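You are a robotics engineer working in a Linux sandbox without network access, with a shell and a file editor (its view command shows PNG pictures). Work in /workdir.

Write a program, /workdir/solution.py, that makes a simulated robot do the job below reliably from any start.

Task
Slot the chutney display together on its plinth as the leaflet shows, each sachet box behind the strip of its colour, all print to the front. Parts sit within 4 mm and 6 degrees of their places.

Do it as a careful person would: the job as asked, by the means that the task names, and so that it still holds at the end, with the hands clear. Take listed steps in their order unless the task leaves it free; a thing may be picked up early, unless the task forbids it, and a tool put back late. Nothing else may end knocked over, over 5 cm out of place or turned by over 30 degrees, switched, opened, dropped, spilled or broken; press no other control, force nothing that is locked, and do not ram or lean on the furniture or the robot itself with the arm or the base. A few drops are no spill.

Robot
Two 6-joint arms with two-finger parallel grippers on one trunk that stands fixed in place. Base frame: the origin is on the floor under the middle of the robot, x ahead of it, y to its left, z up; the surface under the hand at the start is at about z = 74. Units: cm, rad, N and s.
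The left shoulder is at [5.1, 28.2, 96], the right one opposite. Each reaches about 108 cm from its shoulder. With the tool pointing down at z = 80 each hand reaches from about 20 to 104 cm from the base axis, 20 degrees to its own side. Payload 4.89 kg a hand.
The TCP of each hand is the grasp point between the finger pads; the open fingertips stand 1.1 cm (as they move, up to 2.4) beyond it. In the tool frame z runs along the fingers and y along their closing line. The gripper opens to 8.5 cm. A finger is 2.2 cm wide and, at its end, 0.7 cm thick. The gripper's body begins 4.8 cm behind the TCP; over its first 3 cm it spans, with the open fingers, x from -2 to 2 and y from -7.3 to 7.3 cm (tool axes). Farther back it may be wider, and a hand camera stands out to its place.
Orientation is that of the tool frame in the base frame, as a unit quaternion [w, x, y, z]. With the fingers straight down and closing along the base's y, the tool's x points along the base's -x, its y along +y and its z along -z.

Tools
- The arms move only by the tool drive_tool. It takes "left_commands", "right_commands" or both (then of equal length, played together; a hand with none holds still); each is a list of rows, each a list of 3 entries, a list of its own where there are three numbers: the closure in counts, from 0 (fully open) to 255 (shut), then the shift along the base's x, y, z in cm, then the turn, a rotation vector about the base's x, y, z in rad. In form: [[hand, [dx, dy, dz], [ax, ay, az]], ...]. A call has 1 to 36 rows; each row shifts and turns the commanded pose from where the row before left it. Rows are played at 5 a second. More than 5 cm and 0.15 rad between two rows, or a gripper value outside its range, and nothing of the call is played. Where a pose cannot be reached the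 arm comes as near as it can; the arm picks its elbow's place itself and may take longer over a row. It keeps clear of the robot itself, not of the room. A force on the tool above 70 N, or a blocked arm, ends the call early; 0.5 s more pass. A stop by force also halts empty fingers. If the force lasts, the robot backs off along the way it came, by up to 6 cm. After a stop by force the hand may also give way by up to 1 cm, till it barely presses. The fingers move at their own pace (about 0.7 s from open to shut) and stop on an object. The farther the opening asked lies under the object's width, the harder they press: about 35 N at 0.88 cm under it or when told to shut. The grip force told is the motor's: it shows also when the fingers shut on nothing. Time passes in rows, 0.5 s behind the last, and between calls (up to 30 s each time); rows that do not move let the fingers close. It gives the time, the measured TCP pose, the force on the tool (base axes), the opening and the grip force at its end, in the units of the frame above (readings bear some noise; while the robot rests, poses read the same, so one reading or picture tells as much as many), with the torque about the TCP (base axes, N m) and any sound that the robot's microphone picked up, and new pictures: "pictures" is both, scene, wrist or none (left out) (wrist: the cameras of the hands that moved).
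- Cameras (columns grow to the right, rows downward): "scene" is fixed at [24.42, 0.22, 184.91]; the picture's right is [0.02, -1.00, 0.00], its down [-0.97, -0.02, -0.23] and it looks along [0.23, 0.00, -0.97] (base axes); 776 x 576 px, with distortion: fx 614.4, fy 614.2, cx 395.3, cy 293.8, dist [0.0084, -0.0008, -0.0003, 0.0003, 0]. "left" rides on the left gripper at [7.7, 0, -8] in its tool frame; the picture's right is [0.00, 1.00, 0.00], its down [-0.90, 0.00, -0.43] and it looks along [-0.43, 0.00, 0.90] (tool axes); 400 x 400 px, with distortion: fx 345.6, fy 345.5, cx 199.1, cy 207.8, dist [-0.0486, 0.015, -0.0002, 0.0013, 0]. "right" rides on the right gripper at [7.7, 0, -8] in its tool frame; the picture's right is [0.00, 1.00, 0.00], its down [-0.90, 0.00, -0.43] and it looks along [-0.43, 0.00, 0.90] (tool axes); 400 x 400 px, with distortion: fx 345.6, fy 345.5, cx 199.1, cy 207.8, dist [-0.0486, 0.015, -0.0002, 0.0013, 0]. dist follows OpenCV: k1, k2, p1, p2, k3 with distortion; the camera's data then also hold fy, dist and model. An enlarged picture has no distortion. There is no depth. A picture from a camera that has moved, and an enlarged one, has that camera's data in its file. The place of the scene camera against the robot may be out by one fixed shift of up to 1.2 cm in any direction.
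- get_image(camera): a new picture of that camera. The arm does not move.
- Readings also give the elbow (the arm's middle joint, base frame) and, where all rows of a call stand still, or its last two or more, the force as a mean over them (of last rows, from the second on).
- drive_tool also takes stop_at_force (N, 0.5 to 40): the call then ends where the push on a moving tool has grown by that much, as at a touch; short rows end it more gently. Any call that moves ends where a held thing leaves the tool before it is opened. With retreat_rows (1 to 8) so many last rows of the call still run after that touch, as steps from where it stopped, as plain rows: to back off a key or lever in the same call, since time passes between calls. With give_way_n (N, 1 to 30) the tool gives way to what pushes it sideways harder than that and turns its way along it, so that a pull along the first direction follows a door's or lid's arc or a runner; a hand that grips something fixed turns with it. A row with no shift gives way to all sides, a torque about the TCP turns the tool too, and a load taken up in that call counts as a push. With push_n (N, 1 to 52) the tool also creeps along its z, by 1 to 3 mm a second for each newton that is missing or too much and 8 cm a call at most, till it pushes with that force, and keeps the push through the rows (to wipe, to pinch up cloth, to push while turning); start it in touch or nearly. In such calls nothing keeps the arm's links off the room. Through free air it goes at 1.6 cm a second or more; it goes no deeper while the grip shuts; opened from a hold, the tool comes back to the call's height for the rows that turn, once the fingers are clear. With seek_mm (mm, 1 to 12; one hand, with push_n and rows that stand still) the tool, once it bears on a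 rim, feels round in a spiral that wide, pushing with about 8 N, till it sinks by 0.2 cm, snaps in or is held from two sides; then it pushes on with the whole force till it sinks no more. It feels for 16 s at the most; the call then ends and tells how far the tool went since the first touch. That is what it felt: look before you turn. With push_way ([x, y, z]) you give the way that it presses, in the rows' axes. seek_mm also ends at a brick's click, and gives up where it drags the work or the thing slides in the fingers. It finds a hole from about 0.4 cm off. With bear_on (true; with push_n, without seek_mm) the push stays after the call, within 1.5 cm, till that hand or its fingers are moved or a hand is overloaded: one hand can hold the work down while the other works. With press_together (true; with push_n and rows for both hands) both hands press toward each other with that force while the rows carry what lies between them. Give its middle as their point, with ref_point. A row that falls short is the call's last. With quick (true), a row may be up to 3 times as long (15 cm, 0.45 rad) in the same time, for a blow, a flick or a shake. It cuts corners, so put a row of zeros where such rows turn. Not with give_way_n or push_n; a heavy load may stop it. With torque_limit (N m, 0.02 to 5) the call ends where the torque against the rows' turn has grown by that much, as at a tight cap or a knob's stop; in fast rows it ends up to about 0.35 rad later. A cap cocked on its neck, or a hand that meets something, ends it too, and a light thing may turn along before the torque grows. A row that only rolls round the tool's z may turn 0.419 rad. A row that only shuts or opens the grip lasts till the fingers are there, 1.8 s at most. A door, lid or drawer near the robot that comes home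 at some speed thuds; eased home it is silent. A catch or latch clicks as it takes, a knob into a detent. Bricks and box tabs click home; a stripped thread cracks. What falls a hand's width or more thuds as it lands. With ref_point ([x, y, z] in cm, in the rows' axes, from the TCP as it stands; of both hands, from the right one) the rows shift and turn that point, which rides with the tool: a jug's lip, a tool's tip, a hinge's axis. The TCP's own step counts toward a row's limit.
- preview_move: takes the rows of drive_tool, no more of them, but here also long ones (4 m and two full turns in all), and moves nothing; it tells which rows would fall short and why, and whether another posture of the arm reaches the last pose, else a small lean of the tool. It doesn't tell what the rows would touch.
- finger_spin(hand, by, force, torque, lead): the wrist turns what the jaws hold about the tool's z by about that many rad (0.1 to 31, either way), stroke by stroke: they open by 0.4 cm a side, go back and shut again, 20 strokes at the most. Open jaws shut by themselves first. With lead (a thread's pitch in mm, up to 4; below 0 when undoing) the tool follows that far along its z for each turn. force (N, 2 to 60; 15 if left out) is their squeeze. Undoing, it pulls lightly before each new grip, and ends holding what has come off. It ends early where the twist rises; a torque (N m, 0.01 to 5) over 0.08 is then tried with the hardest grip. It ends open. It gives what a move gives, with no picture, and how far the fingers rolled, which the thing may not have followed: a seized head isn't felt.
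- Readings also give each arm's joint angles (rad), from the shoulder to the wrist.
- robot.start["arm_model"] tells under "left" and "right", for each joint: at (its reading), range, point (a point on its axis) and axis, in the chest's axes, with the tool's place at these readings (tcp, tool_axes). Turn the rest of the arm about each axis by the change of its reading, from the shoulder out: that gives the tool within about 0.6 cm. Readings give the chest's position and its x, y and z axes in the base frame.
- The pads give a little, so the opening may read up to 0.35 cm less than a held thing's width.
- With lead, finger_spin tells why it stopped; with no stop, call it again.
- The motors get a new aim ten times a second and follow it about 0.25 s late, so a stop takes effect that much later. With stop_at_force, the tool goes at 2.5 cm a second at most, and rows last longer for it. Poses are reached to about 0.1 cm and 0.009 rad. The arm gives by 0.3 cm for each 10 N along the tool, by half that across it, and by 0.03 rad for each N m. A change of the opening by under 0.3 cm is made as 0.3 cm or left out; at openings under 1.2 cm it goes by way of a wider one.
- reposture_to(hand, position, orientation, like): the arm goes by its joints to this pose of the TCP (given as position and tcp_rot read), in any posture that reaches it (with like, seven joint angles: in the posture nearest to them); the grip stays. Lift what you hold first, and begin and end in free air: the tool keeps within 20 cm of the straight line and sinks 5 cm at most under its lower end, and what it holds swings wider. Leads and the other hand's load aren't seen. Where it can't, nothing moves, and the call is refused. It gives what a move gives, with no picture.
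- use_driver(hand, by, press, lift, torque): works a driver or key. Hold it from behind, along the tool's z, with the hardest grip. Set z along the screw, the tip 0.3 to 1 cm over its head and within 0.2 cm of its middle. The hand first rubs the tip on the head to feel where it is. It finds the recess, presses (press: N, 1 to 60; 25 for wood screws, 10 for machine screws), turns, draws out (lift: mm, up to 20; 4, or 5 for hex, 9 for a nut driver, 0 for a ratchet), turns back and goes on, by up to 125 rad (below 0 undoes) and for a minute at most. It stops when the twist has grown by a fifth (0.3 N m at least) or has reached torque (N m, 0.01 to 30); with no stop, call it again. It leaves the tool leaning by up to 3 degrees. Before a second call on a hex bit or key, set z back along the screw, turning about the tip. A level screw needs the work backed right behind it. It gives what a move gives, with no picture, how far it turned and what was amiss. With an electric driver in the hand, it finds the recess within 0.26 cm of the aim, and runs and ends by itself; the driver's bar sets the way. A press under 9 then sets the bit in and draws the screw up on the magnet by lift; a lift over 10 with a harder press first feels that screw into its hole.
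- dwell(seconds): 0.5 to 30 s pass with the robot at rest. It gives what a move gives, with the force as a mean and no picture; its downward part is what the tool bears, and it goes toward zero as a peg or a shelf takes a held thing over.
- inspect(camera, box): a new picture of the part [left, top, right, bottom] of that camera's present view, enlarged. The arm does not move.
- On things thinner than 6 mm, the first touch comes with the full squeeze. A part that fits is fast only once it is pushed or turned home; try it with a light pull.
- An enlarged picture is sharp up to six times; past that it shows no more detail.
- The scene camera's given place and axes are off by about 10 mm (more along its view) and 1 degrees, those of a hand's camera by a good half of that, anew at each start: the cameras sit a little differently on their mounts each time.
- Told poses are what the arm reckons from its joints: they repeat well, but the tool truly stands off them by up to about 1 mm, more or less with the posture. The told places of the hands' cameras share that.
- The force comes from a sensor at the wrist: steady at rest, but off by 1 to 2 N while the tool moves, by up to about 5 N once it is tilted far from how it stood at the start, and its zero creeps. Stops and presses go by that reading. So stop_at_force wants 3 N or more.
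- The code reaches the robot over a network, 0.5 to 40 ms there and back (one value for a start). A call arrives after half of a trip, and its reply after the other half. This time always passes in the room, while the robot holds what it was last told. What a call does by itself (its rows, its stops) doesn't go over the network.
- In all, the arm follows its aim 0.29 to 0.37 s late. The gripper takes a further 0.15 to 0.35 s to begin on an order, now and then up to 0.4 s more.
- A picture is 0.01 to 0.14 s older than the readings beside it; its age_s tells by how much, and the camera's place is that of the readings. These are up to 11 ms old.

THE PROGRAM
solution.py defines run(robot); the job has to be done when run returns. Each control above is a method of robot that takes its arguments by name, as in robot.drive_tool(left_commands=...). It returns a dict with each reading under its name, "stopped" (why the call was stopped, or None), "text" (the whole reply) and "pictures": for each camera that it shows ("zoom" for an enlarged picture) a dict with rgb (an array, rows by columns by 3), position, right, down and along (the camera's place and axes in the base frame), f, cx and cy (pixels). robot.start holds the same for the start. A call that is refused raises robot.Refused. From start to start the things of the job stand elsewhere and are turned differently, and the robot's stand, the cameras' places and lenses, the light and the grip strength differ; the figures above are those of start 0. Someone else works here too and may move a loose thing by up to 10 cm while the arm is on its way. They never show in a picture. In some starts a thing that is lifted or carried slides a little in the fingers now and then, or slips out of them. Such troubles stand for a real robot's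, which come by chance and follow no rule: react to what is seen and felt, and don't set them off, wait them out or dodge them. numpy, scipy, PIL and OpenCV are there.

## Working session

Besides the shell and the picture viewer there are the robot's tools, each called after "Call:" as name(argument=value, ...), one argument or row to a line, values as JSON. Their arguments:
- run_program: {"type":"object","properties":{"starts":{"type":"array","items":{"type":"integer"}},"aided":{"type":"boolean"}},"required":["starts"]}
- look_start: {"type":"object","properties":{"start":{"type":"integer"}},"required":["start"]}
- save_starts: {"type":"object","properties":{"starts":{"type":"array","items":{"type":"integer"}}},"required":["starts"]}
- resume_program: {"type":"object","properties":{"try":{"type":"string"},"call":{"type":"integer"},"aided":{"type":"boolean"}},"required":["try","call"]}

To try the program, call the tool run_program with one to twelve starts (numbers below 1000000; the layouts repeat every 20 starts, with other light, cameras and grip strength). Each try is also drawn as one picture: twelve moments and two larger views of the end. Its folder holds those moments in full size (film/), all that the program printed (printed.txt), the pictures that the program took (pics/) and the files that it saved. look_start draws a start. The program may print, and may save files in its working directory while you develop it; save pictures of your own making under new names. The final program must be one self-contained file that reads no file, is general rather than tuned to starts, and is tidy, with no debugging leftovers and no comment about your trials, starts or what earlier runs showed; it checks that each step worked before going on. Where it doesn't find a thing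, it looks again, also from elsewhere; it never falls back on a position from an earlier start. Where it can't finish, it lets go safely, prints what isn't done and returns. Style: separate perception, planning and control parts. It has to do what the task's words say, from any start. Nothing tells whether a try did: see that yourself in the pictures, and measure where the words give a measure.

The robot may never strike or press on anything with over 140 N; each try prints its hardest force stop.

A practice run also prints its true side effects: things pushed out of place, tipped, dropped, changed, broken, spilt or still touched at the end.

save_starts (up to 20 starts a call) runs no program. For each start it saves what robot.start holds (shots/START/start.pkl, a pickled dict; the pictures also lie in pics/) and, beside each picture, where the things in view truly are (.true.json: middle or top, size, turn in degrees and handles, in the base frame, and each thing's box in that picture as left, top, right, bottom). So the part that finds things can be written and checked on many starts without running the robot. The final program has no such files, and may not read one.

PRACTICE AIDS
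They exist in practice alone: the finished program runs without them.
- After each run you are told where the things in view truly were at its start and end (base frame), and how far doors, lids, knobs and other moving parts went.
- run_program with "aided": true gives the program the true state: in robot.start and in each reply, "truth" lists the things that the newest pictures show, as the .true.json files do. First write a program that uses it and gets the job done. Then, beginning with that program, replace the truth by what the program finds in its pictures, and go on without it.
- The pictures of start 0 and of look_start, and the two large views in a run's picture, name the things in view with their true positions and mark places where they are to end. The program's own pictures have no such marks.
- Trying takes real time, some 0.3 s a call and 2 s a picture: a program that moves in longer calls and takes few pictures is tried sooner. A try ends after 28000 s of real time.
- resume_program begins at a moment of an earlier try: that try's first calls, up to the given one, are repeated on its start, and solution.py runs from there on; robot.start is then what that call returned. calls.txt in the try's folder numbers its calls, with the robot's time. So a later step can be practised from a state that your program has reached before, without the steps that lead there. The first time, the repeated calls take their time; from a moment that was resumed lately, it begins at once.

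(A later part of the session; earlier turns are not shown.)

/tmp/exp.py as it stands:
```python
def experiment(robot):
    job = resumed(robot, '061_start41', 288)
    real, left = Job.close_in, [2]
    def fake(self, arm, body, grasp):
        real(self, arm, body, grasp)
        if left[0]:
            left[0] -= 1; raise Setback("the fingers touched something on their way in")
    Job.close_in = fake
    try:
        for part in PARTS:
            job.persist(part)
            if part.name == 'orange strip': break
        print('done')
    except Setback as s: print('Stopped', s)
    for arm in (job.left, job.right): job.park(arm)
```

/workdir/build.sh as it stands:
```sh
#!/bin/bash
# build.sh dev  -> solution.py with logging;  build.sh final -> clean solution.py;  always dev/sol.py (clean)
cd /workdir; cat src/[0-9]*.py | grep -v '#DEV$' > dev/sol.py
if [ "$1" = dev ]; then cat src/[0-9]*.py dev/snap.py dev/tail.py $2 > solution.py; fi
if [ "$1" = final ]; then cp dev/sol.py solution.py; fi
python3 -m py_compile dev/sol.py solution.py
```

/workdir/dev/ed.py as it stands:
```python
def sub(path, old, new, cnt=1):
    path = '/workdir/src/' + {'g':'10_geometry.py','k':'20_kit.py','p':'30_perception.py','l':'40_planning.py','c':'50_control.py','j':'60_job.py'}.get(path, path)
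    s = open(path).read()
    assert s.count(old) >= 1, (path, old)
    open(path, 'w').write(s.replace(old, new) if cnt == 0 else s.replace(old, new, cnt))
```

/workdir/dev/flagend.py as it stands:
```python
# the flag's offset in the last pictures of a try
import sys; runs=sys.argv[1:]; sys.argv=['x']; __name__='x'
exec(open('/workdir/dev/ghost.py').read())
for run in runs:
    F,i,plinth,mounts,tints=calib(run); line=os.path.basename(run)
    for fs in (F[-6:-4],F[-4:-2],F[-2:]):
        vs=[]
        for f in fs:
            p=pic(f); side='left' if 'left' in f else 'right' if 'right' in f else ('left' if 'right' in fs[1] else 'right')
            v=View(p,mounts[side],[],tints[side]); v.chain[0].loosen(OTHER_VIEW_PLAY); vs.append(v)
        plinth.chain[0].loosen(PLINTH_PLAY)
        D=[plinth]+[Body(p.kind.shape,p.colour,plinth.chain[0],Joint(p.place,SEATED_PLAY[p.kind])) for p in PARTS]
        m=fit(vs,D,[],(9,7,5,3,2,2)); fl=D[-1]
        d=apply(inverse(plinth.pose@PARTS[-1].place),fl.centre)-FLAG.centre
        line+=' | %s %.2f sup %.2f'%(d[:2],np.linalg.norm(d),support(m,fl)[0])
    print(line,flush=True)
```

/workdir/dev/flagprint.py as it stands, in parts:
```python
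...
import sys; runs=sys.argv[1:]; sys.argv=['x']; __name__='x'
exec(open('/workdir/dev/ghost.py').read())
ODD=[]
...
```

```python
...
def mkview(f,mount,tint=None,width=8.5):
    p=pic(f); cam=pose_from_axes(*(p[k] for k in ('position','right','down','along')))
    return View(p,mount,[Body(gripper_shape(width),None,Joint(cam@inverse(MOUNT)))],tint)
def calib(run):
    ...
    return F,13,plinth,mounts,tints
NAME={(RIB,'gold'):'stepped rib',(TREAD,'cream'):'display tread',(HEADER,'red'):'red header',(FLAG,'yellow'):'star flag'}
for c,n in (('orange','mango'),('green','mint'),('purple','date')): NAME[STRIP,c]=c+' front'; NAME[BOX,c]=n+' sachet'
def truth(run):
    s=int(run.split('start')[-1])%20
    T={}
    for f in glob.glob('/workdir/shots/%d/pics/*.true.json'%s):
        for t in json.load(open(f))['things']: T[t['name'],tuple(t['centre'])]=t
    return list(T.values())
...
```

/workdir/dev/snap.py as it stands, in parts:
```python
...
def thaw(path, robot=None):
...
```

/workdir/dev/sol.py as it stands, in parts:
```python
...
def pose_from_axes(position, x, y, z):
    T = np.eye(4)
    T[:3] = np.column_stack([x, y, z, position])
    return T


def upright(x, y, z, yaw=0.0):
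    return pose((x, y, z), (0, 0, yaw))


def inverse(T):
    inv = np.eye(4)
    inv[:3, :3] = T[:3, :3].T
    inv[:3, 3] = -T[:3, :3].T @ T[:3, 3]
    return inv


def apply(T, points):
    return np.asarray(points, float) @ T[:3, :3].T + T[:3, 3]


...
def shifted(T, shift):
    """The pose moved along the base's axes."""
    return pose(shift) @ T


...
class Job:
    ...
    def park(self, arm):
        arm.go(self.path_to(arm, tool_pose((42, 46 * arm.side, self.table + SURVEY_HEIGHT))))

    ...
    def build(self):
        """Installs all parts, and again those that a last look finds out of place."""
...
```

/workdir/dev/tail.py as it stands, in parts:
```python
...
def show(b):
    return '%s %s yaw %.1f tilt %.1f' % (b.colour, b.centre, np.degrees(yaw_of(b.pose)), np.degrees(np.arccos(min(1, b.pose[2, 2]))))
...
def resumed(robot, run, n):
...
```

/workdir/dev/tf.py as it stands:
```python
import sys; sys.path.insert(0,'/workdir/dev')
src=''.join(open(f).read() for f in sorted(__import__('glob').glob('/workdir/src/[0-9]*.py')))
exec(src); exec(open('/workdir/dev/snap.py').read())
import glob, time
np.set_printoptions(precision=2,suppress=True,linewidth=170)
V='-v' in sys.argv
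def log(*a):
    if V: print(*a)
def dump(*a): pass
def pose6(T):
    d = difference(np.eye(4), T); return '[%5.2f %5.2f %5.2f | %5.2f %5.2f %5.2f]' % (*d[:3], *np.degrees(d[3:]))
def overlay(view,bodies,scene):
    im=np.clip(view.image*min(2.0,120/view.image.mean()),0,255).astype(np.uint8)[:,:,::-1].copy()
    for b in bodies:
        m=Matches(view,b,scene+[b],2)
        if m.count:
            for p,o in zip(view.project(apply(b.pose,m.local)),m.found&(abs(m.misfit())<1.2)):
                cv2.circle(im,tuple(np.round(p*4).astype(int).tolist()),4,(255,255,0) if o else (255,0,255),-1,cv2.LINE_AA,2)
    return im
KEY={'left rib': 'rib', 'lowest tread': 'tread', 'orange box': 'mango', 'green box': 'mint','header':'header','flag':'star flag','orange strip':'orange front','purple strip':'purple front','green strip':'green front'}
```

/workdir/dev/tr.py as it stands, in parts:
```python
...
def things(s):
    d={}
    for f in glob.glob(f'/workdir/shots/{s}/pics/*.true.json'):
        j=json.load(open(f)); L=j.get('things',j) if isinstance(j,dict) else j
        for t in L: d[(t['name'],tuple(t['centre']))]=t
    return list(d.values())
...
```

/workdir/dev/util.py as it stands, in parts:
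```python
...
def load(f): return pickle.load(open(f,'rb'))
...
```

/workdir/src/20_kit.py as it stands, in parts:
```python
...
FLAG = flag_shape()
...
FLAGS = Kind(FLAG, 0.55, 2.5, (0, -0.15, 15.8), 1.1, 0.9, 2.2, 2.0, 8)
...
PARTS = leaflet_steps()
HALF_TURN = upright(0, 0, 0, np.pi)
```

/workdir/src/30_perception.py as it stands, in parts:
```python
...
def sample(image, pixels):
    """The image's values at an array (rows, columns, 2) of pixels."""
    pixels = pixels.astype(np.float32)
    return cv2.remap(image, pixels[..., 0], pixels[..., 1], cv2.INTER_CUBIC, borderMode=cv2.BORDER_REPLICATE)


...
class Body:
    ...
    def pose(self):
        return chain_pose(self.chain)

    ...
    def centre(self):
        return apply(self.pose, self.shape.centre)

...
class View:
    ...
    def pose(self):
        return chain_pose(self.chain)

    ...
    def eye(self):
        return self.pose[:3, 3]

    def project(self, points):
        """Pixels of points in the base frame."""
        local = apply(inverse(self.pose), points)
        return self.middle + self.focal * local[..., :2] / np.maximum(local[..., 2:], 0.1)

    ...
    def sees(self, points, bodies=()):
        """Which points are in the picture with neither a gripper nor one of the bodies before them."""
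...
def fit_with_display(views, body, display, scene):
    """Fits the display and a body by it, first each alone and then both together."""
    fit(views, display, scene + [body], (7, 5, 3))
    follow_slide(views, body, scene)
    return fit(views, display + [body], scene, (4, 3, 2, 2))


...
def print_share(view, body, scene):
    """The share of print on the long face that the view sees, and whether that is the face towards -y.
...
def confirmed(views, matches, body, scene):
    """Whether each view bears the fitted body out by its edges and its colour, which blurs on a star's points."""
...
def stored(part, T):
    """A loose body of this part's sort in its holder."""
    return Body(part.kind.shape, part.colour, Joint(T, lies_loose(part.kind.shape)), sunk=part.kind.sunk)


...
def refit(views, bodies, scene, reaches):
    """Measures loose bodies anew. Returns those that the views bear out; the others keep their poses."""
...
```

View /tmp/a.png

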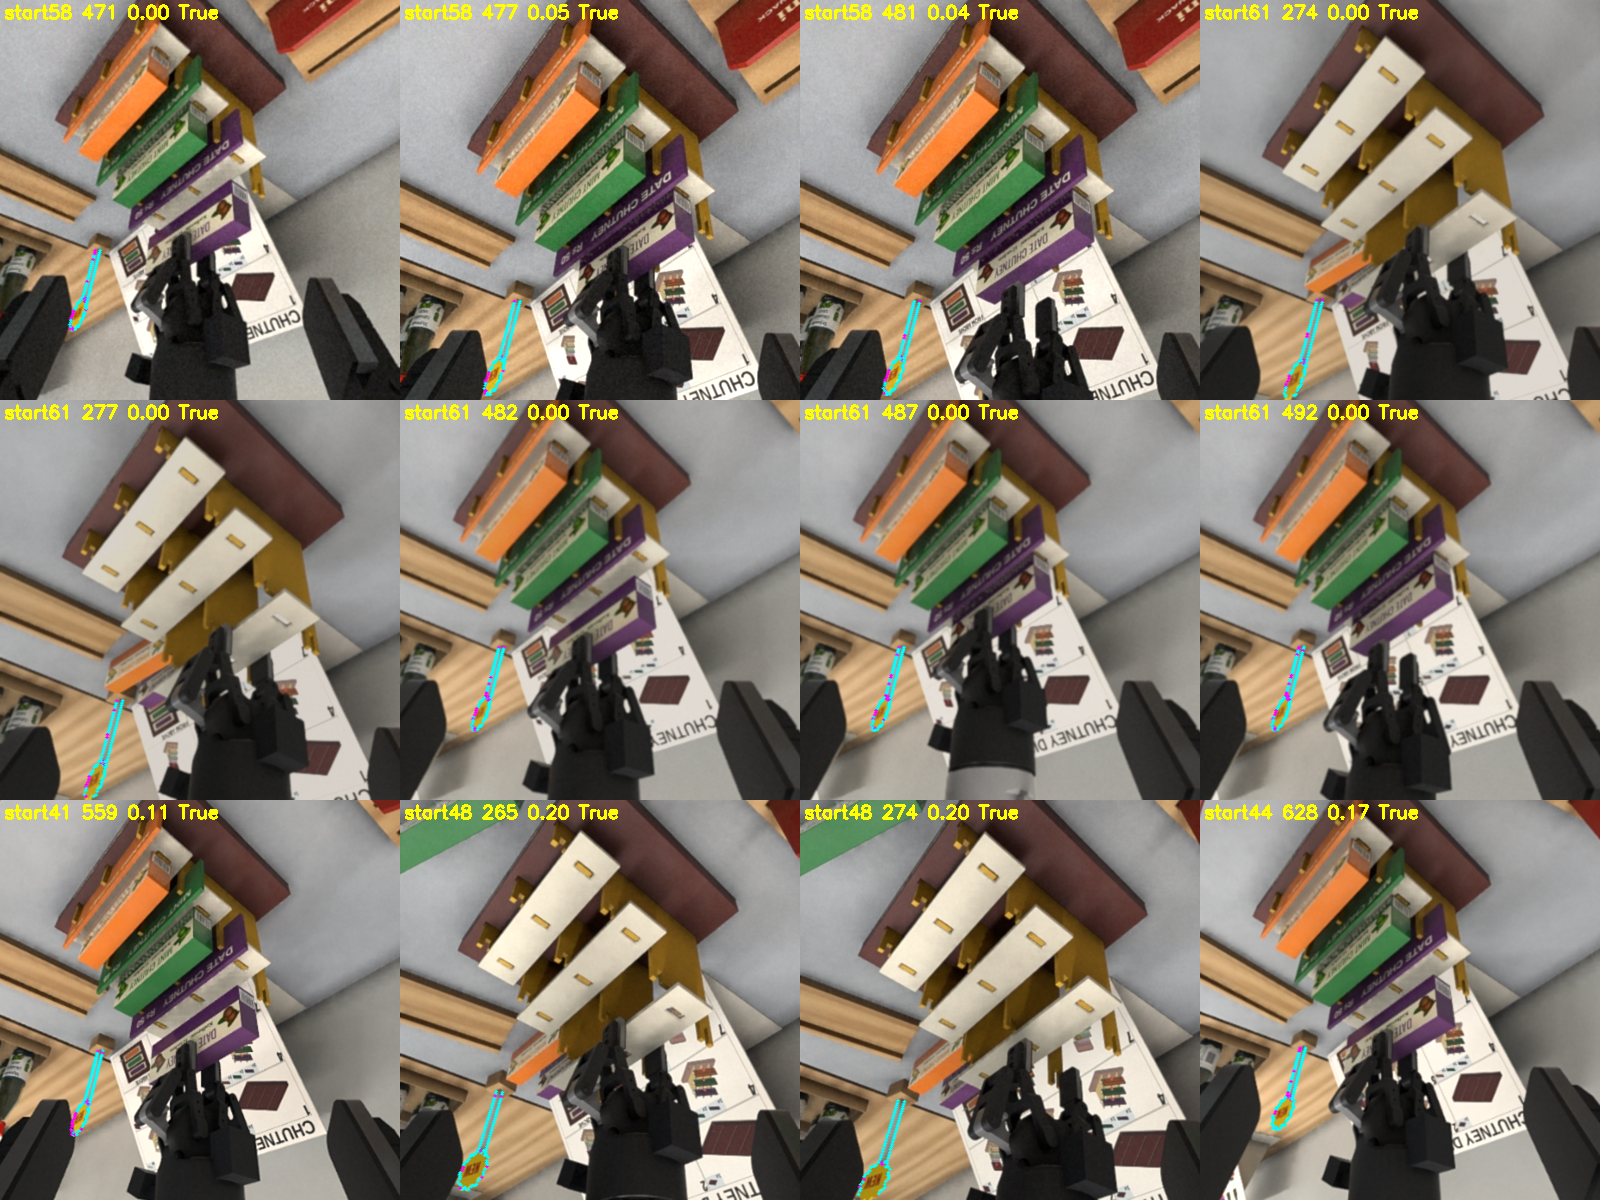

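```bash
cd /workdir && cat dev/snap.py | head -50; cat > dev/flagheld.py <<'E'
import sys; runs=sys.argv[1:]; sys.argv=['x']
exec(open('/workdir/dev/tf.py').read())
import os
for run in runs:
    out=[]
    for f in sorted(glob.glob(run+'/m*.pkl'))[-14:]:
        try: things=thaw(f,None)
        except Exception as e: out.append('x'); continue
        if not isinstance(things[0],list) or not hasattr(things[1],'shape') or things[1].shape is not FLAG: continue
        views,body,display,scene=things[:4]
        for v in views:
            if not hasattr(v,'glare'): v.glare=np.zeros(v.hsv.shape,np.float32)
        m=fit_with_display(views,body,display,scene)
        s=print_share(views[0],body,scene)
        out.append(('h' if len(body.chain)==3 else 's')+('' if confirmed(views[:1],m,body,scene) else '?')+('-' if s is None else '%.2f%s'%(s[0],'' if s[1] else 'B')))
    if out: print(os.path.basename(run),*out,flush=True)
E
ls -d runs/*/ | while read d; do n=$(ls $d/m*.pkl 2>/dev/null | wc -l); [ $n -gt 5 ] && echo -n "${d#runs/}:$n "; done
```

```text
# ---- dev only: snapshots ----
import pickle, io, os
def _named():
    g = globals(); d = {k: v for k, v in g.items() if isinstance(v, (Shape, Kind)) or (isinstance(v, type) and k in ('Job', 'Arm', 'Load', 'Body', 'Joint', 'Grasp', 'Stray'))}
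    d.update({'part:' + p.name: p for p in PARTS}); return d
_view_init = View.__init__
def _view_init2(self, picture, mount, screens=(), tint=None):
    _view_init(self, picture, mount, screens, tint); self._picture = picture
View.__init__ = _view_init2
def freeze(obj, path):
    names = {id(v): k for k, v in _named().items()}
    class P(pickle.Pickler):
        def persistent_id(self, o):
            if id(o) in names: return ('name', names[id(o)])
            if isinstance(o, Shape): return ('grip', round(2 * o.prisms[0].lower[1], 1))
            if hasattr(o, 'drive_tool') and not isinstance(o, type): return ('robot',)
            if isinstance(o, View):
                p = {k: v for k, v in o._picture.items() if k != 'rgb'}
                return ('view', p, cv2.imencode('.png', np.ascontiguousarray(o._picture['rgb']))[1].tobytes(), o.chain, o.screens, o.tint)
            if isinstance(o, dict) and 'pictures' in o: return ('readings', {k: v for k, v in o.items() if k not in ('pictures', 'truth')})
    with open(path, 'wb') as f: P(f, 4).dump(obj)
def thaw(path, robot=None):
    names = _named(); shared = {}
    class U(pickle.Unpickler):
        def persistent_load(self, p):
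            if p[0] == 'name': return names[p[1]]
            if p[0] == 'grip': return gripper_shape(p[1])
            if p[0] == 'robot': return robot
            if p[0] == 'readings': shared.update(p[1]); shared['pictures'] = {}; return shared
            v = View(dict(p[1], rgb=cv2.imdecode(np.frombuffer(p[2], np.uint8), 1)), p[3][1], p[4], p[5]); v.chain = p[3]; return v
    return U(open(path, 'rb')).load()
023_start0/:15 023_start8/:18 024_start6/:18 024_start9/:24 025_start10/:19 025_start11/:22 025_start12/:78 025_start13/:131 025_start14/:42 025_start15/:60 027_start0/:9 027_start17/:9 027_start18/:9 027_start19/:9 029_start16/:71 029_start17/:36 029_start18/:36 029_start19/:54 030_start17/:12 031_start0/:46 031_start1/:47 031_start2/:32 031_start3/:52 032_start2/:6 036_start2/:13 038_start24/:48 038_start25/:53 038_start26/:12 038_start27/:46 038_start28/:47 038_start29/:48 042_start30/:45 042_start31/:53 042_start32/:46 042_start33/:49 042_start34/:47 042_start46/:33 043_start33/:52 044_start33/:52 045_start33/:50 047_start31/:10 048_start12/:51 048_start14/:48 048_start4/:60 048_start9/:48 049_start13/:53 049_start15/:47 049_start18/:52 049_start5/:55 049_start7/:52 051_start15/:14 052_start0/:13 052_start10/:61 052_start17/:15 052_start2/:57 052_start6/:11 053_start0/:11 054_start6/:7 055_start10/:34 056_start1/:55 056_start11/:53 056_start16/:13 056_start17/:52 056_start3/:54 056_start8/:61 057_start2/:48 057_start7/:52 058_start16/:10 061_start41/:44 066_start41/:41 
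```

```bash
cd /workdir && time python3 dev/flagheld.py runs/031_* runs/038_* runs/042_* runs/048_* runs/049_* runs/052_* runs/055_* runs/056_* runs/057_* runs/061_* 2>&1 | tail -50
```

```text
031_start0 h- h- s0.63 s0.48
031_start1 h- h- h- s0.19 s0.16
031_start3 h- h- s0.48 s0.39
038_start24 h- h- s0.51 s0.41
038_start25 h- h- s0.45 s0.37
038_start27 h- h- s- h- s0.42 s0.36
038_start28 h- h- s0.49 s0.49
038_start29 h- h- s0.48 s0.48
042_start30 h- h- s0.45 s0.34
042_start31 h- h- h- h- s- h- s0.39 h- s0.40 s0.23
042_start32 h- h- s- h- s0.45 s0.31
042_start33 h- h- s- h- s?0.41 s0.22 h- s0.31 s0.23
042_start34 h- h- s- h- s0.43 s0.24
048_start12 h- h- s- h- s- h- s0.36 s0.21
048_start14 h- h- s- h- s0.40 s0.27
048_start4 s0.49 h- s- h- s0.51 h- s- h- s0.50 h- s- h- s0.43 s0.39
048_start9 h- h- s0.41 s0.38
049_start13 h- h- s0.48 s0.42
049_start18 h- h- s0.45 s0.42
049_start5 h- h- s- h- s0.48 s0.47
049_start7 h- h- s0.39 s0.30
052_start2 h- h- s0.46 h- s- h- s0.45 s0.39
055_start10 h- h- s0.25 h- s0.30 h- s- h- s- h- s0.26 h- s0.31 s0.17
056_start1 h- h- h- s0.19 s0.16
056_start11 h- h- h- s0.24 s0.21
056_start17 h- h- h- s0.23 h- s0.24 h- s0.17 s0.17
056_start8 h- h- s- h- s- h- s0.64 h- s0.60 s0.53
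057_start2 h- h- h- s0.19 s0.17 s0.11 s0.00
057_start7 h- h- s- h- s- h- s- h- s0.42 s0.31
061_start41 h- h- s0.52 s0.55
real	2m24.286s
user	4m21.011s
sys	0m1.273s
```

```bash
cd /workdir && cat > dev/flagred.py <<'E'
import sys; runs=sys.argv[1:]; sys.argv=['x']; __name__='x'
exec(open('/workdir/dev/ghost.py').read())
def redness(view,body,scene):
    x0,x1,z0,z1=body.shape.print_area; eye=apply(inverse(body.pose),view.eye)-(0,0,18); front=eye[1]<0
    y=-0.7 if front else -0.4
    x,z=np.meshgrid(np.linspace(x0,x1,90),np.linspace(z0,z1,14)); P=np.column_stack([x.ravel(),np.full(x.size,y),z.ravel()])
    a=np.linspace(0,2*np.pi,90); Q=np.column_stack([2.45*np.sin(a),np.full(90,y),18+2.45*np.cos(a)])
    out=[]
    for L in (P,Q):
        p=apply(body.pose,L); s=view.sees(p,scene)
        if s.mean()<.3: return None
        c=np.log(np.maximum(sample(view.image,view.project(p[s])[None])[0],0)+10); out.append(c[:,0]-c[:,1])
    return front,np.percentile(out[0],[25,50,96]),np.median(out[1]),abs(eye[1])/np.linalg.norm(eye),np.linalg.norm(eye)
R=[]
for run in runs:
    for f in sorted(glob.glob(run+'/m*.pkl'))[-5:]:
        try: things=thaw(f,None)
        except Exception: continue
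        if not isinstance(things[0],list) or getattr(things[1],'shape',0) is not FLAG or len(things[1].chain)==3: continue
        views,body,display,scene=things[:4]; fit_with_display(views,body,display,scene)
        if print_share(views[0],body,scene):
            r=redness(views[0],body,scene)
            if r: R.append((r,run[5:]+' '+os.path.basename(f),overlay(views[0],[],[]),views[0].project(apply(body.pose,(0,0,18)))))
    r=calib(run)
    if r is None: continue
    F,i,plinth,mounts,tints=r
    t=[t for t in truth(run) if t['name'].startswith('star flag')]
    if not t: continue
    t=t[0]; T=upright(0,0,plinth.pose[2,3]+FLAGS.rest,np.radians(t['yaw'])); T=shifted(T,(*(np.array(t['centre'])-apply(T,FLAG.centre))[:2],0))
    for f in F[1:-8]:
        d=json.load(open(f.replace('.png','.json'))); side='left' if 'left' in f else 'right' if 'right' in f else 'right' if d['position'][1]<plinth.centre[1] else 'left'
        cam=pose_from_axes(*(d[k] for k in ('position','right','down','along'))); loc=apply(inverse(cam),apply(T,(0,0,18)))
        px=d['f']*loc[:2]/loc[2]+(d['cx'],d['cy'])
        if not 5<loc[2]<48 or px.min()<10 or px.max()>390: continue
        v=mkview(f,mounts[side],tints[side]); b=stored(PARTS[-1],T)
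        if b in refit([v],[b],[b],(12,8,5,3,2)) and print_share(v,b,[b]):
            r=redness(v,b,[b])
            if r: R.append((r,run[5:]+' '+os.path.basename(f),overlay(v,[],[]),v.project(apply(b.pose,(0,0,18)))))
fr=sorted([r for r in R if r[0][0]],key=lambda r:r[0][1][2]); bk=sorted([r for r in R if not r[0][0]],key=lambda r:-r[0][1][2])
print(len(fr),len(bk),'rim range',np.percentile([r[0][2] for r in R],[0,5,50,95,100]))
ims=[]
for r in fr[:8]+bk[:8]:
    print(r[1],r[0][0],r[0][1],'rim %.2f facing %.2f dist %.0f'%r[0][2:])
    ims.append(cv2.resize(cv2.getRectSubPix(r[2],(100,100),tuple(map(float,r[3]))),(200,200),interpolation=cv2.INTER_CUBIC))
ims+=[np.zeros_like(ims[0])]*(16-len(ims)); cv2.imwrite('/tmp/a.png',np.vstack([np.hstack(ims[:8]),np.hstack(ims[8:])]))
E
time python3 dev/flagred.py runs/031_* runs/038_* runs/042_* runs/048_* runs/049_* runs/052_* runs/055_* runs/056_* runs/057_* runs/059_* runs/060_* runs/063_* runs/067_* runs/068_* 2>&1 | tail -50
```

```text
281 17 rim range [0.14 0.16 0.18 0.21 0.22]
057_start2 m091.pkl True [0.3  0.38 0.51] rim 0.18 facing 0.30 dist 46
056_start17 461_left.png True [0.34 0.41 0.51] rim 0.19 facing 0.26 dist 54
057_start2 m090.pkl True [0.33 0.42 0.59] rim 0.17 facing 0.30 dist 46
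049_start7 215_left.png True [0.36 0.44 0.61] rim 0.18 facing 0.33 dist 53
049_start7 725_right.png True [0.33 0.41 0.67] rim 0.17 facing 0.30 dist 30
056_start17 m089.pkl True [0.31 0.4  0.68] rim 0.18 facing 0.45 dist 47
031_start1 m081.pkl True [0.34 0.46 0.68] rim 0.17 facing 0.38 dist 45
056_start17 m088.pkl True [0.32 0.42 0.68] rim 0.16 facing 0.45 dist 47
056_start8 607_right.png False [0.2  0.21 0.23] rim 0.22 facing 0.52 dist 24
049_start7 728_right.png False [0.19 0.21 0.23] rim 0.21 facing 0.41 dist 30
052_start10 726_right.png False [0.21 0.22 0.22] rim 0.22 facing 0.60 dist 27
049_start7 716_right.png False [0.19 0.21 0.22] rim 0.21 facing 0.36 dist 30
031_start2 537_right.png False [0.2  0.2  0.22] rim 0.21 facing 0.53 dist 24
031_start2 594_right.png False [0.19 0.2  0.22] rim 0.21 facing 0.53 dist 24
031_start2 565_right.png False [0.2  0.2  0.22] rim 0.21 facing 0.52 dist 24
031_start1 561_right.png False [0.2  0.21 0.22] rim 0.21 facing 0.53 dist 26
real	1m23.051s
user	2m8.362s
sys	0m1.223s
```

View /tmp/a.png

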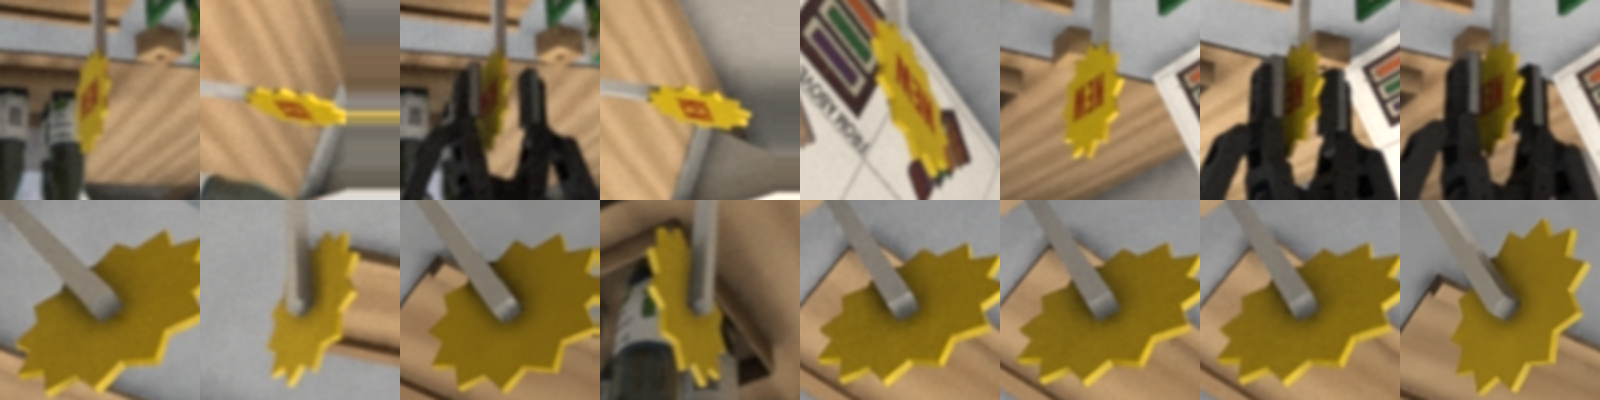

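```bash
cd /workdir && python3 - <<'E'
import sys; sys.path.insert(0,'/workdir/dev')
from ed import sub
sub('p','colours[:, 0] - colours[:, 1] > 0.55','colours[:, 0] - colours[:, 1] > RED_INK')
sub('p','MIN_CONTRAST = 0.06\n','RED_INK = 0.35           # the log of red over green that tells lettering from the flag\'s yellow\nMIN_CONTRAST = 0.06\n')
E
grep -n "checkpoint.*flag" runs/057_start2/log.txt runs/061_start41/log.txt runs/049_start18/log.txt
cat > dev/exp_flag.py <<'E'
def experiment(robot):
    job = resumed(robot, RUN, CALL)
    flag = next(b for b in job.loose if b.shape is FLAG); m = np.array([0, -.55, 0])
    flag.chain[0].T = flag.pose @ pose(m) @ HALF_TURN @ pose(-m); log('REVERSED', show(flag))
    if BLIND:
        real = face_print_forward
        def once(view, body, scene):
            globals()['face_print_forward'] = real; return True
        globals()['face_print_forward'] = once
    try:
        job.build(); print('done')
    except Setback as s: print('Stopped', s)
    for arm in (job.left, job.right): job.park(arm)
E
```

```text
runs/057_start2/log.txt:426: 1113    checkpoint 656 flag
runs/061_start41/log.txt:342:  704    checkpoint 512 flag
runs/049_start18/log.txt:467: 1001    checkpoint 652 flag
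runs/049_start18/log.txt:482: 1039    checkpoint 674 flag
runs/049_start18/log.txt:527: 1124    checkpoint 716 flag
```

```bash
cd /workdir && (echo "RUN, CALL, BLIND = '057_start2', 656, False"; cat dev/exp_flag.py) > /tmp/exp.py && ./build.sh dev /tmp/exp.py && echo ok
```

```text
ok
```

Call:
resume_program(
  try="057_start2",
  call=656,
)

```text
start 2: the program ran to its end; ended at 1218 s after 59 calls; force stops 0; side effects: none; picture: runs/069_start2/film.png
truly, at the start (base frame, cm): display plinth middle [60.4, -5.7, 75.2], turned -96.0 degrees; stepped rib middle [69.8, 29.0, 84.0], turned -85.0 degrees; stepped rib middle [74.7, 29.5, 84.0], turned -85.0 degrees; stepped rib middle [79.7, 29.9, 84.0], turned -85.0 degrees; display tread middle [41.3, -34.5, 75.6], turned -94.0 degrees; orange front strip middle [54.8, 27.5, 77.6], turned -85.0 degrees; mango sachet box middle [66.1, -29.8, 76.8], turned -85.0 degrees; display tread middle [49.6, -35.1, 75.6], turned -94.0 degrees; green front strip middle [59.8, 28.0, 77.6], turned -85.0 degrees; mint sachet box middle [41.2, -10.4, 76.8], turned 79.0 degrees; display tread middle [57.9, -35.7, 75.6], turned -94.0 degrees; purple front strip middle [49.8, 27.1, 77.6], turned -85.0 degrees; date sachet box middle [72.5, -32.0, 76.8], turned -90.0 degrees; red header board middle [64.8, 28.5, 81.1], turned -85.0 degrees; star flag middle [65.6, -42.7, 85.2], turned -115.0 degrees; tread rest middle [49.6, -35.1, 74.7], turned -94.0 degrees
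truly, at the end (base frame, cm): display plinth middle [60.4, -5.7, 75.2], turned -96.0 degrees; stepped rib middle [61.2, 1.7, 83.9], turned -6.0 degrees; stepped rib middle [60.4, -5.8, 83.9], turned -6.0 degrees; stepped rib middle [59.6, -13.2, 83.9], turned -6.0 degrees; display tread middle [54.1, -5.1, 80.6], turned -96.0 degrees; orange front strip middle [51.4, -4.9, 79.8], turned -96.0 degrees; mango sachet box middle [54.1, -5.1, 83.7], turned -96.0 degrees; display tread middle [60.1, -5.7, 85.1], turned -96.0 degrees; green front strip middle [57.4, -5.5, 84.3], turned -96.0 degrees; mint sachet box middle [60.0, -5.7, 88.2], turned -96.0 degrees; display tread middle [66.0, -6.3, 89.6], turned -96.0 degrees; purple front strip middle [63.4, -6.1, 88.8], turned -96.0 degrees; date sachet box middle [66.0, -6.3, 92.7], turned -96.0 degrees; red header board middle [69.3, -6.7, 95.9], turned -96.0 degrees; star flag middle [52.8, -17.0, 85.2], turned -96.0 degrees; coriander sauce bottle middle [51.2, -59.2, 84.2], turned -55.0 degrees
done
```

```bash
cd /workdir && grep -v "dump\|support" runs/069_start2/log.txt | cut -c1-170 | head -16; (echo "RUN, CALL, BLIND = '057_start2', 656, True"; cat dev/exp_flag.py) > /tmp/exp.py && ./build.sh dev /tmp/exp.py && echo ok
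```

```text
 1114 REVERSED yellow [ 64.97 -42.44  85.17] yaw 65.2 tilt 2.2
 1114    checkpoint 656 flag
 1122 inspect yellow [ 65.02 -42.38  85.13] yaw 64.6 tilt 3.0 True 1 1
 1122    print (0.7268683274021353, np.False_)
 1128 grasp yellow [ 65.67 -42.67  85.12] yaw -115.4 tilt 2.7 opening 3.3 width 1.1 [ 0.   -0.15 15.8 ] True 1 [64.62 -1.25 -2.39]
 1135 gripped 1.09 20.0 [1.5 0.4 0.7]
 1138 lifted True [ 0.  -0.2 -0.8] 1.09
 1138 carry flag [ 8  8  8  8  8  8  8  8  8  8 17 17 17]
 1148    display 0.89 cover 0.67  print None
 1148 line up flag [-0.04 -0.12  0.29 | -0.24 -0.06  0.19] ribs 
 1153 right stopped: stopped in row 6 (right hand): the force on the tool changed by as muc [53.12, -17.08, 94.32] [2.1, 0.0, 0.4] 1.09
 1153 lowered flag 1.85 [2.1, 0.0, 0.4] [-0.05, 0.29, 0.01]
 1172 feel  [ 0.05 -0.24 -1.82]
 1172    display 0.90 cover 0.47  print None
 1172 NOTE not borne out
 1174    display 0.89 cover 0.80  print None
ok
```

Call:
resume_program(
  try="057_start2",
  call=656,
)

```text
start 2: the program ran to its end; ended at 1354 s after 147 calls; force stops 0; side effects: none; picture: runs/070_start2/film.png
truly, at the start (base frame, cm): display plinth middle [60.4, -5.7, 75.2], turned -96.0 degrees; stepped rib middle [69.8, 29.0, 84.0], turned -85.0 degrees; stepped rib middle [74.7, 29.5, 84.0], turned -85.0 degrees; stepped rib middle [79.7, 29.9, 84.0], turned -85.0 degrees; display tread middle [41.3, -34.5, 75.6], turned -94.0 degrees; orange front strip middle [54.8, 27.5, 77.6], turned -85.0 degrees; mango sachet box middle [66.1, -29.8, 76.8], turned -85.0 degrees; display tread middle [49.6, -35.1, 75.6], turned -94.0 degrees; green front strip middle [59.8, 28.0, 77.6], turned -85.0 degrees; mint sachet box middle [41.2, -10.4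, 76.8], turned 79.0 degrees; display tread middle [57.9, -35.7, 75.6], turned -94.0 degrees; purple front strip middle [49.8, 27.1, 77.6], turned -85.0 degrees; date sachet box middle [72.5, -32.0, 76.8], turned -90.0 degrees; red header board middle [64.8, 28.5, 81.1], turned -85.0 degrees; star flag middle [65.6, -42.7, 85.2], turned -115.0 degrees; tread rest middle [49.6, -35.1, 74.7], turned -94.0 degrees
truly, at the end (base frame, cm): display plinth middle [60.4, -5.7, 75.2], turned -96.0 degrees; stepped rib middle [61.2, 1.7, 83.9], turned -6.0 degrees; stepped rib middle [60.4, -5.7, 83.9], turned -6.0 degrees; stepped rib middle [59.6, -13.2, 83.9], turned -6.0 degrees; display tread middle [54.1, -5.1, 80.6], turned -96.0 degrees; orange front strip middle [51.4, -4.8, 79.8], turned -96.0 degrees; mango sachet box middle [54.1, -5.1, 83.7], turned -96.0 degrees; display tread middle [60.1, -5.7, 85.1], turned -96.0 degrees; green front strip middle [57.4, -5.5, 84.3], turned -96.0 degrees; mint sachet box middle [60.0, -5.7, 88.2], turned -96.0 degrees; display tread middle [66.0, -6.3, 89.6], turned -96.0 degrees; purple front strip middle [63.4, -6.1, 88.8], turned -96.0 degrees; date sachet box middle [66.0, -6.3, 92.7], turned -96.0 degrees; red header board middle [69.3, -6.7, 95.9], turned -96.0 degrees; star flag middle [52.9, -17.0, 85.2], turned -96.0 degrees; coriander sauce bottle middle [51.2, -59.2, 84.2], turned -55.0 degrees
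1155 flag its print was the wrong way round
1216 flag it was no longer where it had been seen
done
```

```bash
cd /workdir && grep -v "dump\|support\|review\|guess" runs/070_start2/log.txt | cut -c1-150 | head -70
```

```text
 1114 REVERSED yellow [ 64.97 -42.44  85.17] yaw 65.2 tilt 2.2
 1114    checkpoint 656 flag
 1122 inspect yellow [ 65.04 -42.4   85.12] yaw 64.6 tilt 3.0 True 1 1
 1128 grasp yellow [ 65.05 -42.46  85.13] yaw 64.6 tilt 3.1 opening 3.3 width 1.1 [ 0.   -0.15 15.8 ] True 1 [-115.37   -1.47   -2.69]
 1135 gripped 1.09 19.9 [1.7 0.5 1. ]
 1138 lifted True [ 0.2  0.  -1.1] 1.09
 1138 carry flag [ 8  8  8  8  8  8  8  8  8  8  8  8  8  8  8  8  8  8  8  8  8  8  8  8  8  8  8  8  8 17 17 17 17]
 1153    hypotheses [0.38 0.43 0.43 0.34 0.25 0.35]
 1153    display 0.89 cover 0.40  print (0.0, np.True_)
 1153 NOTE not borne out
 1155    hypotheses [0.42 0.43 0.42 0.38 0.24 0.35]
 1155    display 0.91 cover 0.76  print (0.0, np.True_)
 1155 SETBACK flag its print was the wrong way round
 1155    at [('left', array([ 39.7 ,  12.6 , 106.41]), 8.53), ('right', array([ 53.05, -17.09,  96.24]), 1.09)]
 1155    checkpoint 681 setback
 1158 carry flag [12 12 12 10  8  8  8  8  8  8  8  8  8  8  8  8  8  8  8  8  8  8  8  8  8  8  8  8  8  8  8  8  8]
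 1174 right stopped: stopped in row 8 (right hand): the force on the tool changed by as muc [65.81, -41.75, 95.62] [1.6, 0.6, 0.7] 1.09
 1174 put down 0 [ 0.06 -0.02  3.24 | -0.54  0.01  0.27] [1.6 0.6 0.7]
 1176    hypotheses [0.53 0.52 0.37 0.4  0.29 0.35]
 1176    hold [-0.03  0.01 -0.89 | -0.87  0.33  0.13] 
 1182 right stopped: stopped in row 4 (right hand): the force on the tool changed by as muc [65.48, -42.69, 95.66] [1.7, 0.8, 0.5] 1.09
 1182 put down 0.15 [ 0.02  0.16  3.91 |  0.33 -0.14  0.34] [1.7 0.8 0.5]
 1184    hypotheses [0.59 0.61 0.42 0.6  0.25 0.18]
 1184    hold [-0.25  0.03  0.81 | -0.86  1.07 -0.03] 
 1193 put down -0.15 [ 0.03 -0.19 -0.04 |  0.65  0.01 -0.01] [1.  0.6 0.5]
 1202    checkpoint 702 flag
 1211 inspect yellow [ 65.55 -42.73  85.14] yaw 64.6 tilt 0.0 False 0 1
 1216 search: missing []
 1216 SETBACK flag it was no longer where it had been seen
 1216    at [('left', array([ 42.02,  46.07, 114.03]), 8.53), ('right', array([ 44.01,  -5.03, 114.09]), 8.53)]
 1216    checkpoint 713 setback
 1216    checkpoint 713 flag
 1233    silhouettes [21.97 21.75 21.74 20.83 20.51 20.48]
 1233    silhouettes [26.75 22.76 22.72 22.37 20.6  19.8 ]
 1233 LOCATED flag yellow [ 65.16 -42.5   85.24] yaw -115.0 tilt 1.1 
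 1248 grasp yellow [ 65.12 -42.49  85.27] yaw -115.4 tilt 1.1 opening 3.3 width 1.1 [ 0.   -0.15 15.8 ] True 1 [64.64 -0.46 -1.03]
 1256 gripped 1.09 20.2 [1.6 0.5 0.6]
 1258 lifted True [-0.2  0.1 -0.6] 1.09
 1258 carry flag [ 8  8  8  8  7  8  8  8  8  8 10 12 12]
 1270    display 0.89 cover 0.69  print None
 1270 line up flag [ 0.24  0.09 -0.42 |  0.06 -0.58 -0.02] ribs 
 1275 right stopped: stopped in row 6 (right hand): the force on the tool changed by as muc [52.97, -16.99, 95.04] [2.1, 0.2, 0.6] 1.09
 1275 lowered flag 1.92 [2.1, 0.2, 0.6] [-0.08, 0.11, 0.01]
 1282 right stopped: stopped in row 2 (right hand): it sank and bears again, or is held fro [53.23, -17.08, 93.19] [1.8, 0.8, 0.0] 1.09
 1282 feel  [ 0.26 -0.09 -1.85]
 1282    display 0.89 cover 0.53  print None
 1282 seated? [ 0.12 -0.03  0.11 | -0.55 -0.28  0.06]
 1285 stood up [-0.28 -0.12  0.11 | -0.51  2.15  0.05] [1.9 1.2 2.8] [-0.08, 0.1, 0.01]
 1291    hypotheses [0.46 0.9 ]
 1291    display 0.90 cover 0.64  print None
 1291 free True [ 0.04 -0.01  0.03 |  0.95  1.96 -0.03]
 1295 gripped 1.09 19.5 [ 2.3 -0.2 -0.3]
 1295    display 0.90 cover 0.55  print None
 1299 stood up [ 0.03 -0.10  0.15 |  0.14  0.20 -0.00] [ 3.6 -0.8  1.6] [-0.23, -0.13, -0.02]
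 1305    hypotheses [0.71 0.92]
 1305    display 0.90 cover 0.73  print (0.7383040935672515, np.True_)
 1305 free True [ 0.05  0.00  0.05 |  0.91 -1.22 -0.06]
 1309 gripped 1.09 19.3 [2.1 0.4 0. ]
 1309    display 0.90 cover 0.53  print None
 1313 stood up [ 0.19 -0.01  0.11 |  0.19  0.37  0.15] [2.7 0.  2. ] [-0.15, -0.03, -0.02]
 1319    display 0.89 cover 0.76  print None
 1319 free True [ 0.05 -0.03  0.04 |  0.09  1.88 -0.01]
 1322 gripped 1.09 19.0 [ 1.8  0.4 -0.3]
 1322    display 0.90 cover 0.51  print None
 1322 NOTE not borne out
 1325    display 0.90 cover 0.77  print None
 1329 stood up [-0.18 -0.16  0.10 | -0.32  0.90 -0.23] [3.  0.  2.5] [-0.24, 0.02, 0.0]
 1335    display 0.90 cover 0.68  print (0.7425287356321839, np.True_)
 1335 free True [ 0.05 -0.02  0.04 |  0.27 -0.57  0.06]
 1341    display 0.90 cover 0.88  print (0.5992063492063492, np.True_)
```

```bash
cd /workdir && python3 - <<'E'
import glob,re,numpy as np
def off(l):
    v=[float(x) for x in re.findall(r'-?\d+\.\d+',l[l.index('['):])[:6]]
    rx,ry=np.radians(v[3]),np.radians(v[4]); return np.array([v[0]+10.7*ry,v[1]-10.7*rx])
for f in sorted(glob.glob('runs/0[4-7]*/log.txt')):
    L=open(f).read().split('\n')
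    fr=[l for l in L if ' free True' in l]; pl=[l for l in L if 'PLACED flag True' in l]; rv=[l for l in L if 'review flag' in l]
    if fr and pl and rv:
        a,b,c=off(fr[-1]),off(pl[-1]),off(rv[-1])
        print(f[5:-8],len(fr),'free %.2f placed %.2f review %.2f'%tuple(map(np.linalg.norm,(a,b,c))),'drift %.2f'%np.linalg.norm(c-a))
E
for r in 059 060 063; do python3 dev/flagend.py $(for d in runs/${r}_*; do [ -f $d/calib.pk ] && echo $d; done) 2>/dev/null; done
```

```text
042_start30 1 free 0.12 placed 0.11 review 0.09 drift 0.03
042_start31 3 free 0.43 placed 0.45 review 0.46 drift 0.04
042_start32 2 free 0.14 placed 0.17 review 0.15 drift 0.03
042_start33 3 free 0.46 placed 0.46 review 0.45 drift 0.02
042_start34 2 free 0.09 placed 0.10 review 0.10 drift 0.04
047_start31 3 free 0.22 placed 0.23 review 0.24 drift 0.02
048_start12 3 free 0.13 placed 0.15 review 0.14 drift 0.01
048_start14 2 free 0.15 placed 0.14 review 0.13 drift 0.04
048_start4 7 free 0.28 placed 0.29 review 0.29 drift 0.02
048_start9 1 free 0.29 placed 0.27 review 0.28 drift 0.05
049_start13 1 free 0.05 placed 0.05 review 0.06 drift 0.04
049_start18 1 free 0.14 placed 0.15 review 0.11 drift 0.03
049_start5 2 free 0.27 placed 0.31 review 0.28 drift 0.02
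049_start7 1 free 0.17 placed 0.18 review 0.19 drift 0.03
051_start15 2 free 0.20 placed 0.21 review 0.22 drift 0.04
052_start2 3 free 0.29 placed 0.29 review 0.27 drift 0.03
055_start10 6 free 0.09 placed 0.11 review 0.08 drift 0.04
056_start1 1 free 0.09 placed 0.13 review 0.12 drift 0.03
056_start11 1 free 0.18 placed 0.19 review 0.20 drift 0.05
056_start17 3 free 0.25 placed 0.26 review 0.28 drift 0.03
056_start8 4 free 0.15 placed 0.17 review 0.17 drift 0.02
057_start7 4 free 0.09 placed 0.08 review 0.09 drift 0.02
061_start41 1 free 0.10 placed 0.10 review 0.07 drift 0.03
069_start2 2 free 0.22 placed 0.22 review 0.21 drift 0.02
070_start2 4 free 0.09 placed 0.08 review 0.07 drift 0.02
059_start35 | [-0.13 -0.11] 0.17 sup 0.88 | [-0.11 -0.09] 0.15 sup 0.95 | [-0.12 -0.07] 0.14 sup 0.86
059_start36 | [ 0.03 -0.17] 0.17 sup 0.80 | [ 0.02 -0.19] 0.19 sup 0.90 | [ 0.04 -0.19] 0.19 sup 0.82
059_start37 | [ 0.11 -0.05] 0.12 sup 0.58 | [ 0.01 -0.15] 0.16 sup 0.83 | [-0.02 -0.16] 0.16 sup 0.77
059_start38 | [0.16 0.06] 0.17 sup 0.56 | [-0.02 -0.13] 0.13 sup 0.96 | [ 0.01 -0.16] 0.16 sup 0.90
059_start39 | [-0.02 -0.1 ] 0.11 sup 0.88 | [-0.01 -0.1 ] 0.10 sup 0.95 | [-0.02 -0.12] 0.13 sup 0.88
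059_start40 | [-0.02 -0.13] 0.14 sup 0.87 | [-0.05 -0.13] 0.14 sup 0.95 | [-0.02 -0.15] 0.16 sup 0.85
060_start41 | [-0. -0.] 0.00 sup 0.00 | [-0. -0.] 0.00 sup 0.00 | [-0. -0.] 0.00 sup 0.00
060_start42 | [0.22 0.  ] 0.23 sup 0.48 | [-0.01 -0.21] 0.21 sup 0.93 | [-0.02 -0.22] 0.22 sup 0.82
060_start43 | [0.24 0.18] 0.30 sup 0.39 | [-0.13 -0.17] 0.21 sup 0.93 | [-0.11 -0.19] 0.22 sup 0.85
060_start44 | [ 0.28 -0.07] 0.29 sup 0.82 | [ 0.29 -0.06] 0.29 sup 0.91 | [ 0.28 -0.04] 0.28 sup 0.87
060_start45 | [ 0.01 -0.11] 0.12 sup 0.80 | [ 0.01 -0.1 ] 0.10 sup 0.88 | [ 0.02 -0.11] 0.11 sup 0.84
060_start47 | [-0.09 -0.09] 0.13 sup 0.60 | [-0.19 -0.18] 0.26 sup 0.96 | [-0.2  -0.18] 0.27 sup 0.84
063_start41 | [0.16 0.05] 0.17 sup 0.62 | [ 0.1  -0.02] 0.11 sup 0.91 | [ 0.14 -0.05] 0.15 sup 0.88
063_start48 | [ 0.09 -0.09] 0.13 sup 0.83 | [ 0.1  -0.09] 0.13 sup 0.96 | [ 0.1  -0.08] 0.12 sup 0.84
063_start49 | [ 0.14 -0.02] 0.15 sup 0.86 | [ 0.13 -0.02] 0.14 sup 0.91 | [ 0.16 -0.02] 0.16 sup 0.88
063_start50 | [-0.12 -0.14] 0.18 sup 0.38 | [-0.05  0.36] 0.36 sup 0.08 | [ 0. -0.] 0.00 sup 0.00
```

```bash
cd /workdir && ./build.sh final && awk 'length>120' solution.py | wc -l; grep -n -i -E 'DEV|truth|debug|todo|start [0-9]|open\(|pickle|imwrite' solution.py; cp solution.py dev/final_v4.py; diff dev/final_v3.py dev/final_v4.py
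```

```text
0
406a407
> RED_INK = 0.35           # the log of red over green that tells lettering from the flag's yellow
777a779,780
>     if body.shape is FLAG:  # only its red lettering counts, not the grey pole on its back
>         return float(np.mean(colours[:, 0] - colours[:, 1] > RED_INK)), front
786c789
<     if body.shape.print_area is None or body.shape is FLAG:
---
>     if body.shape.print_area is None:
962,963c965,969
<     if (share > 0.04) != front and body.shape is not FLAG:
<         body.chain[0].T = body.pose @ HALF_TURN
---
>     if (share > 0.04) != front:
>         face = body.shape.prisms[0]
>         middle = (face.lower + face.upper) / 2
>         body.chain[0].T = upright(*apply(body.pose, middle), yaw_of(body.pose) + np.pi) @ pose(-middle)
>         refit([view], [body], scene, (12, 8, 5, 3, 2))
```

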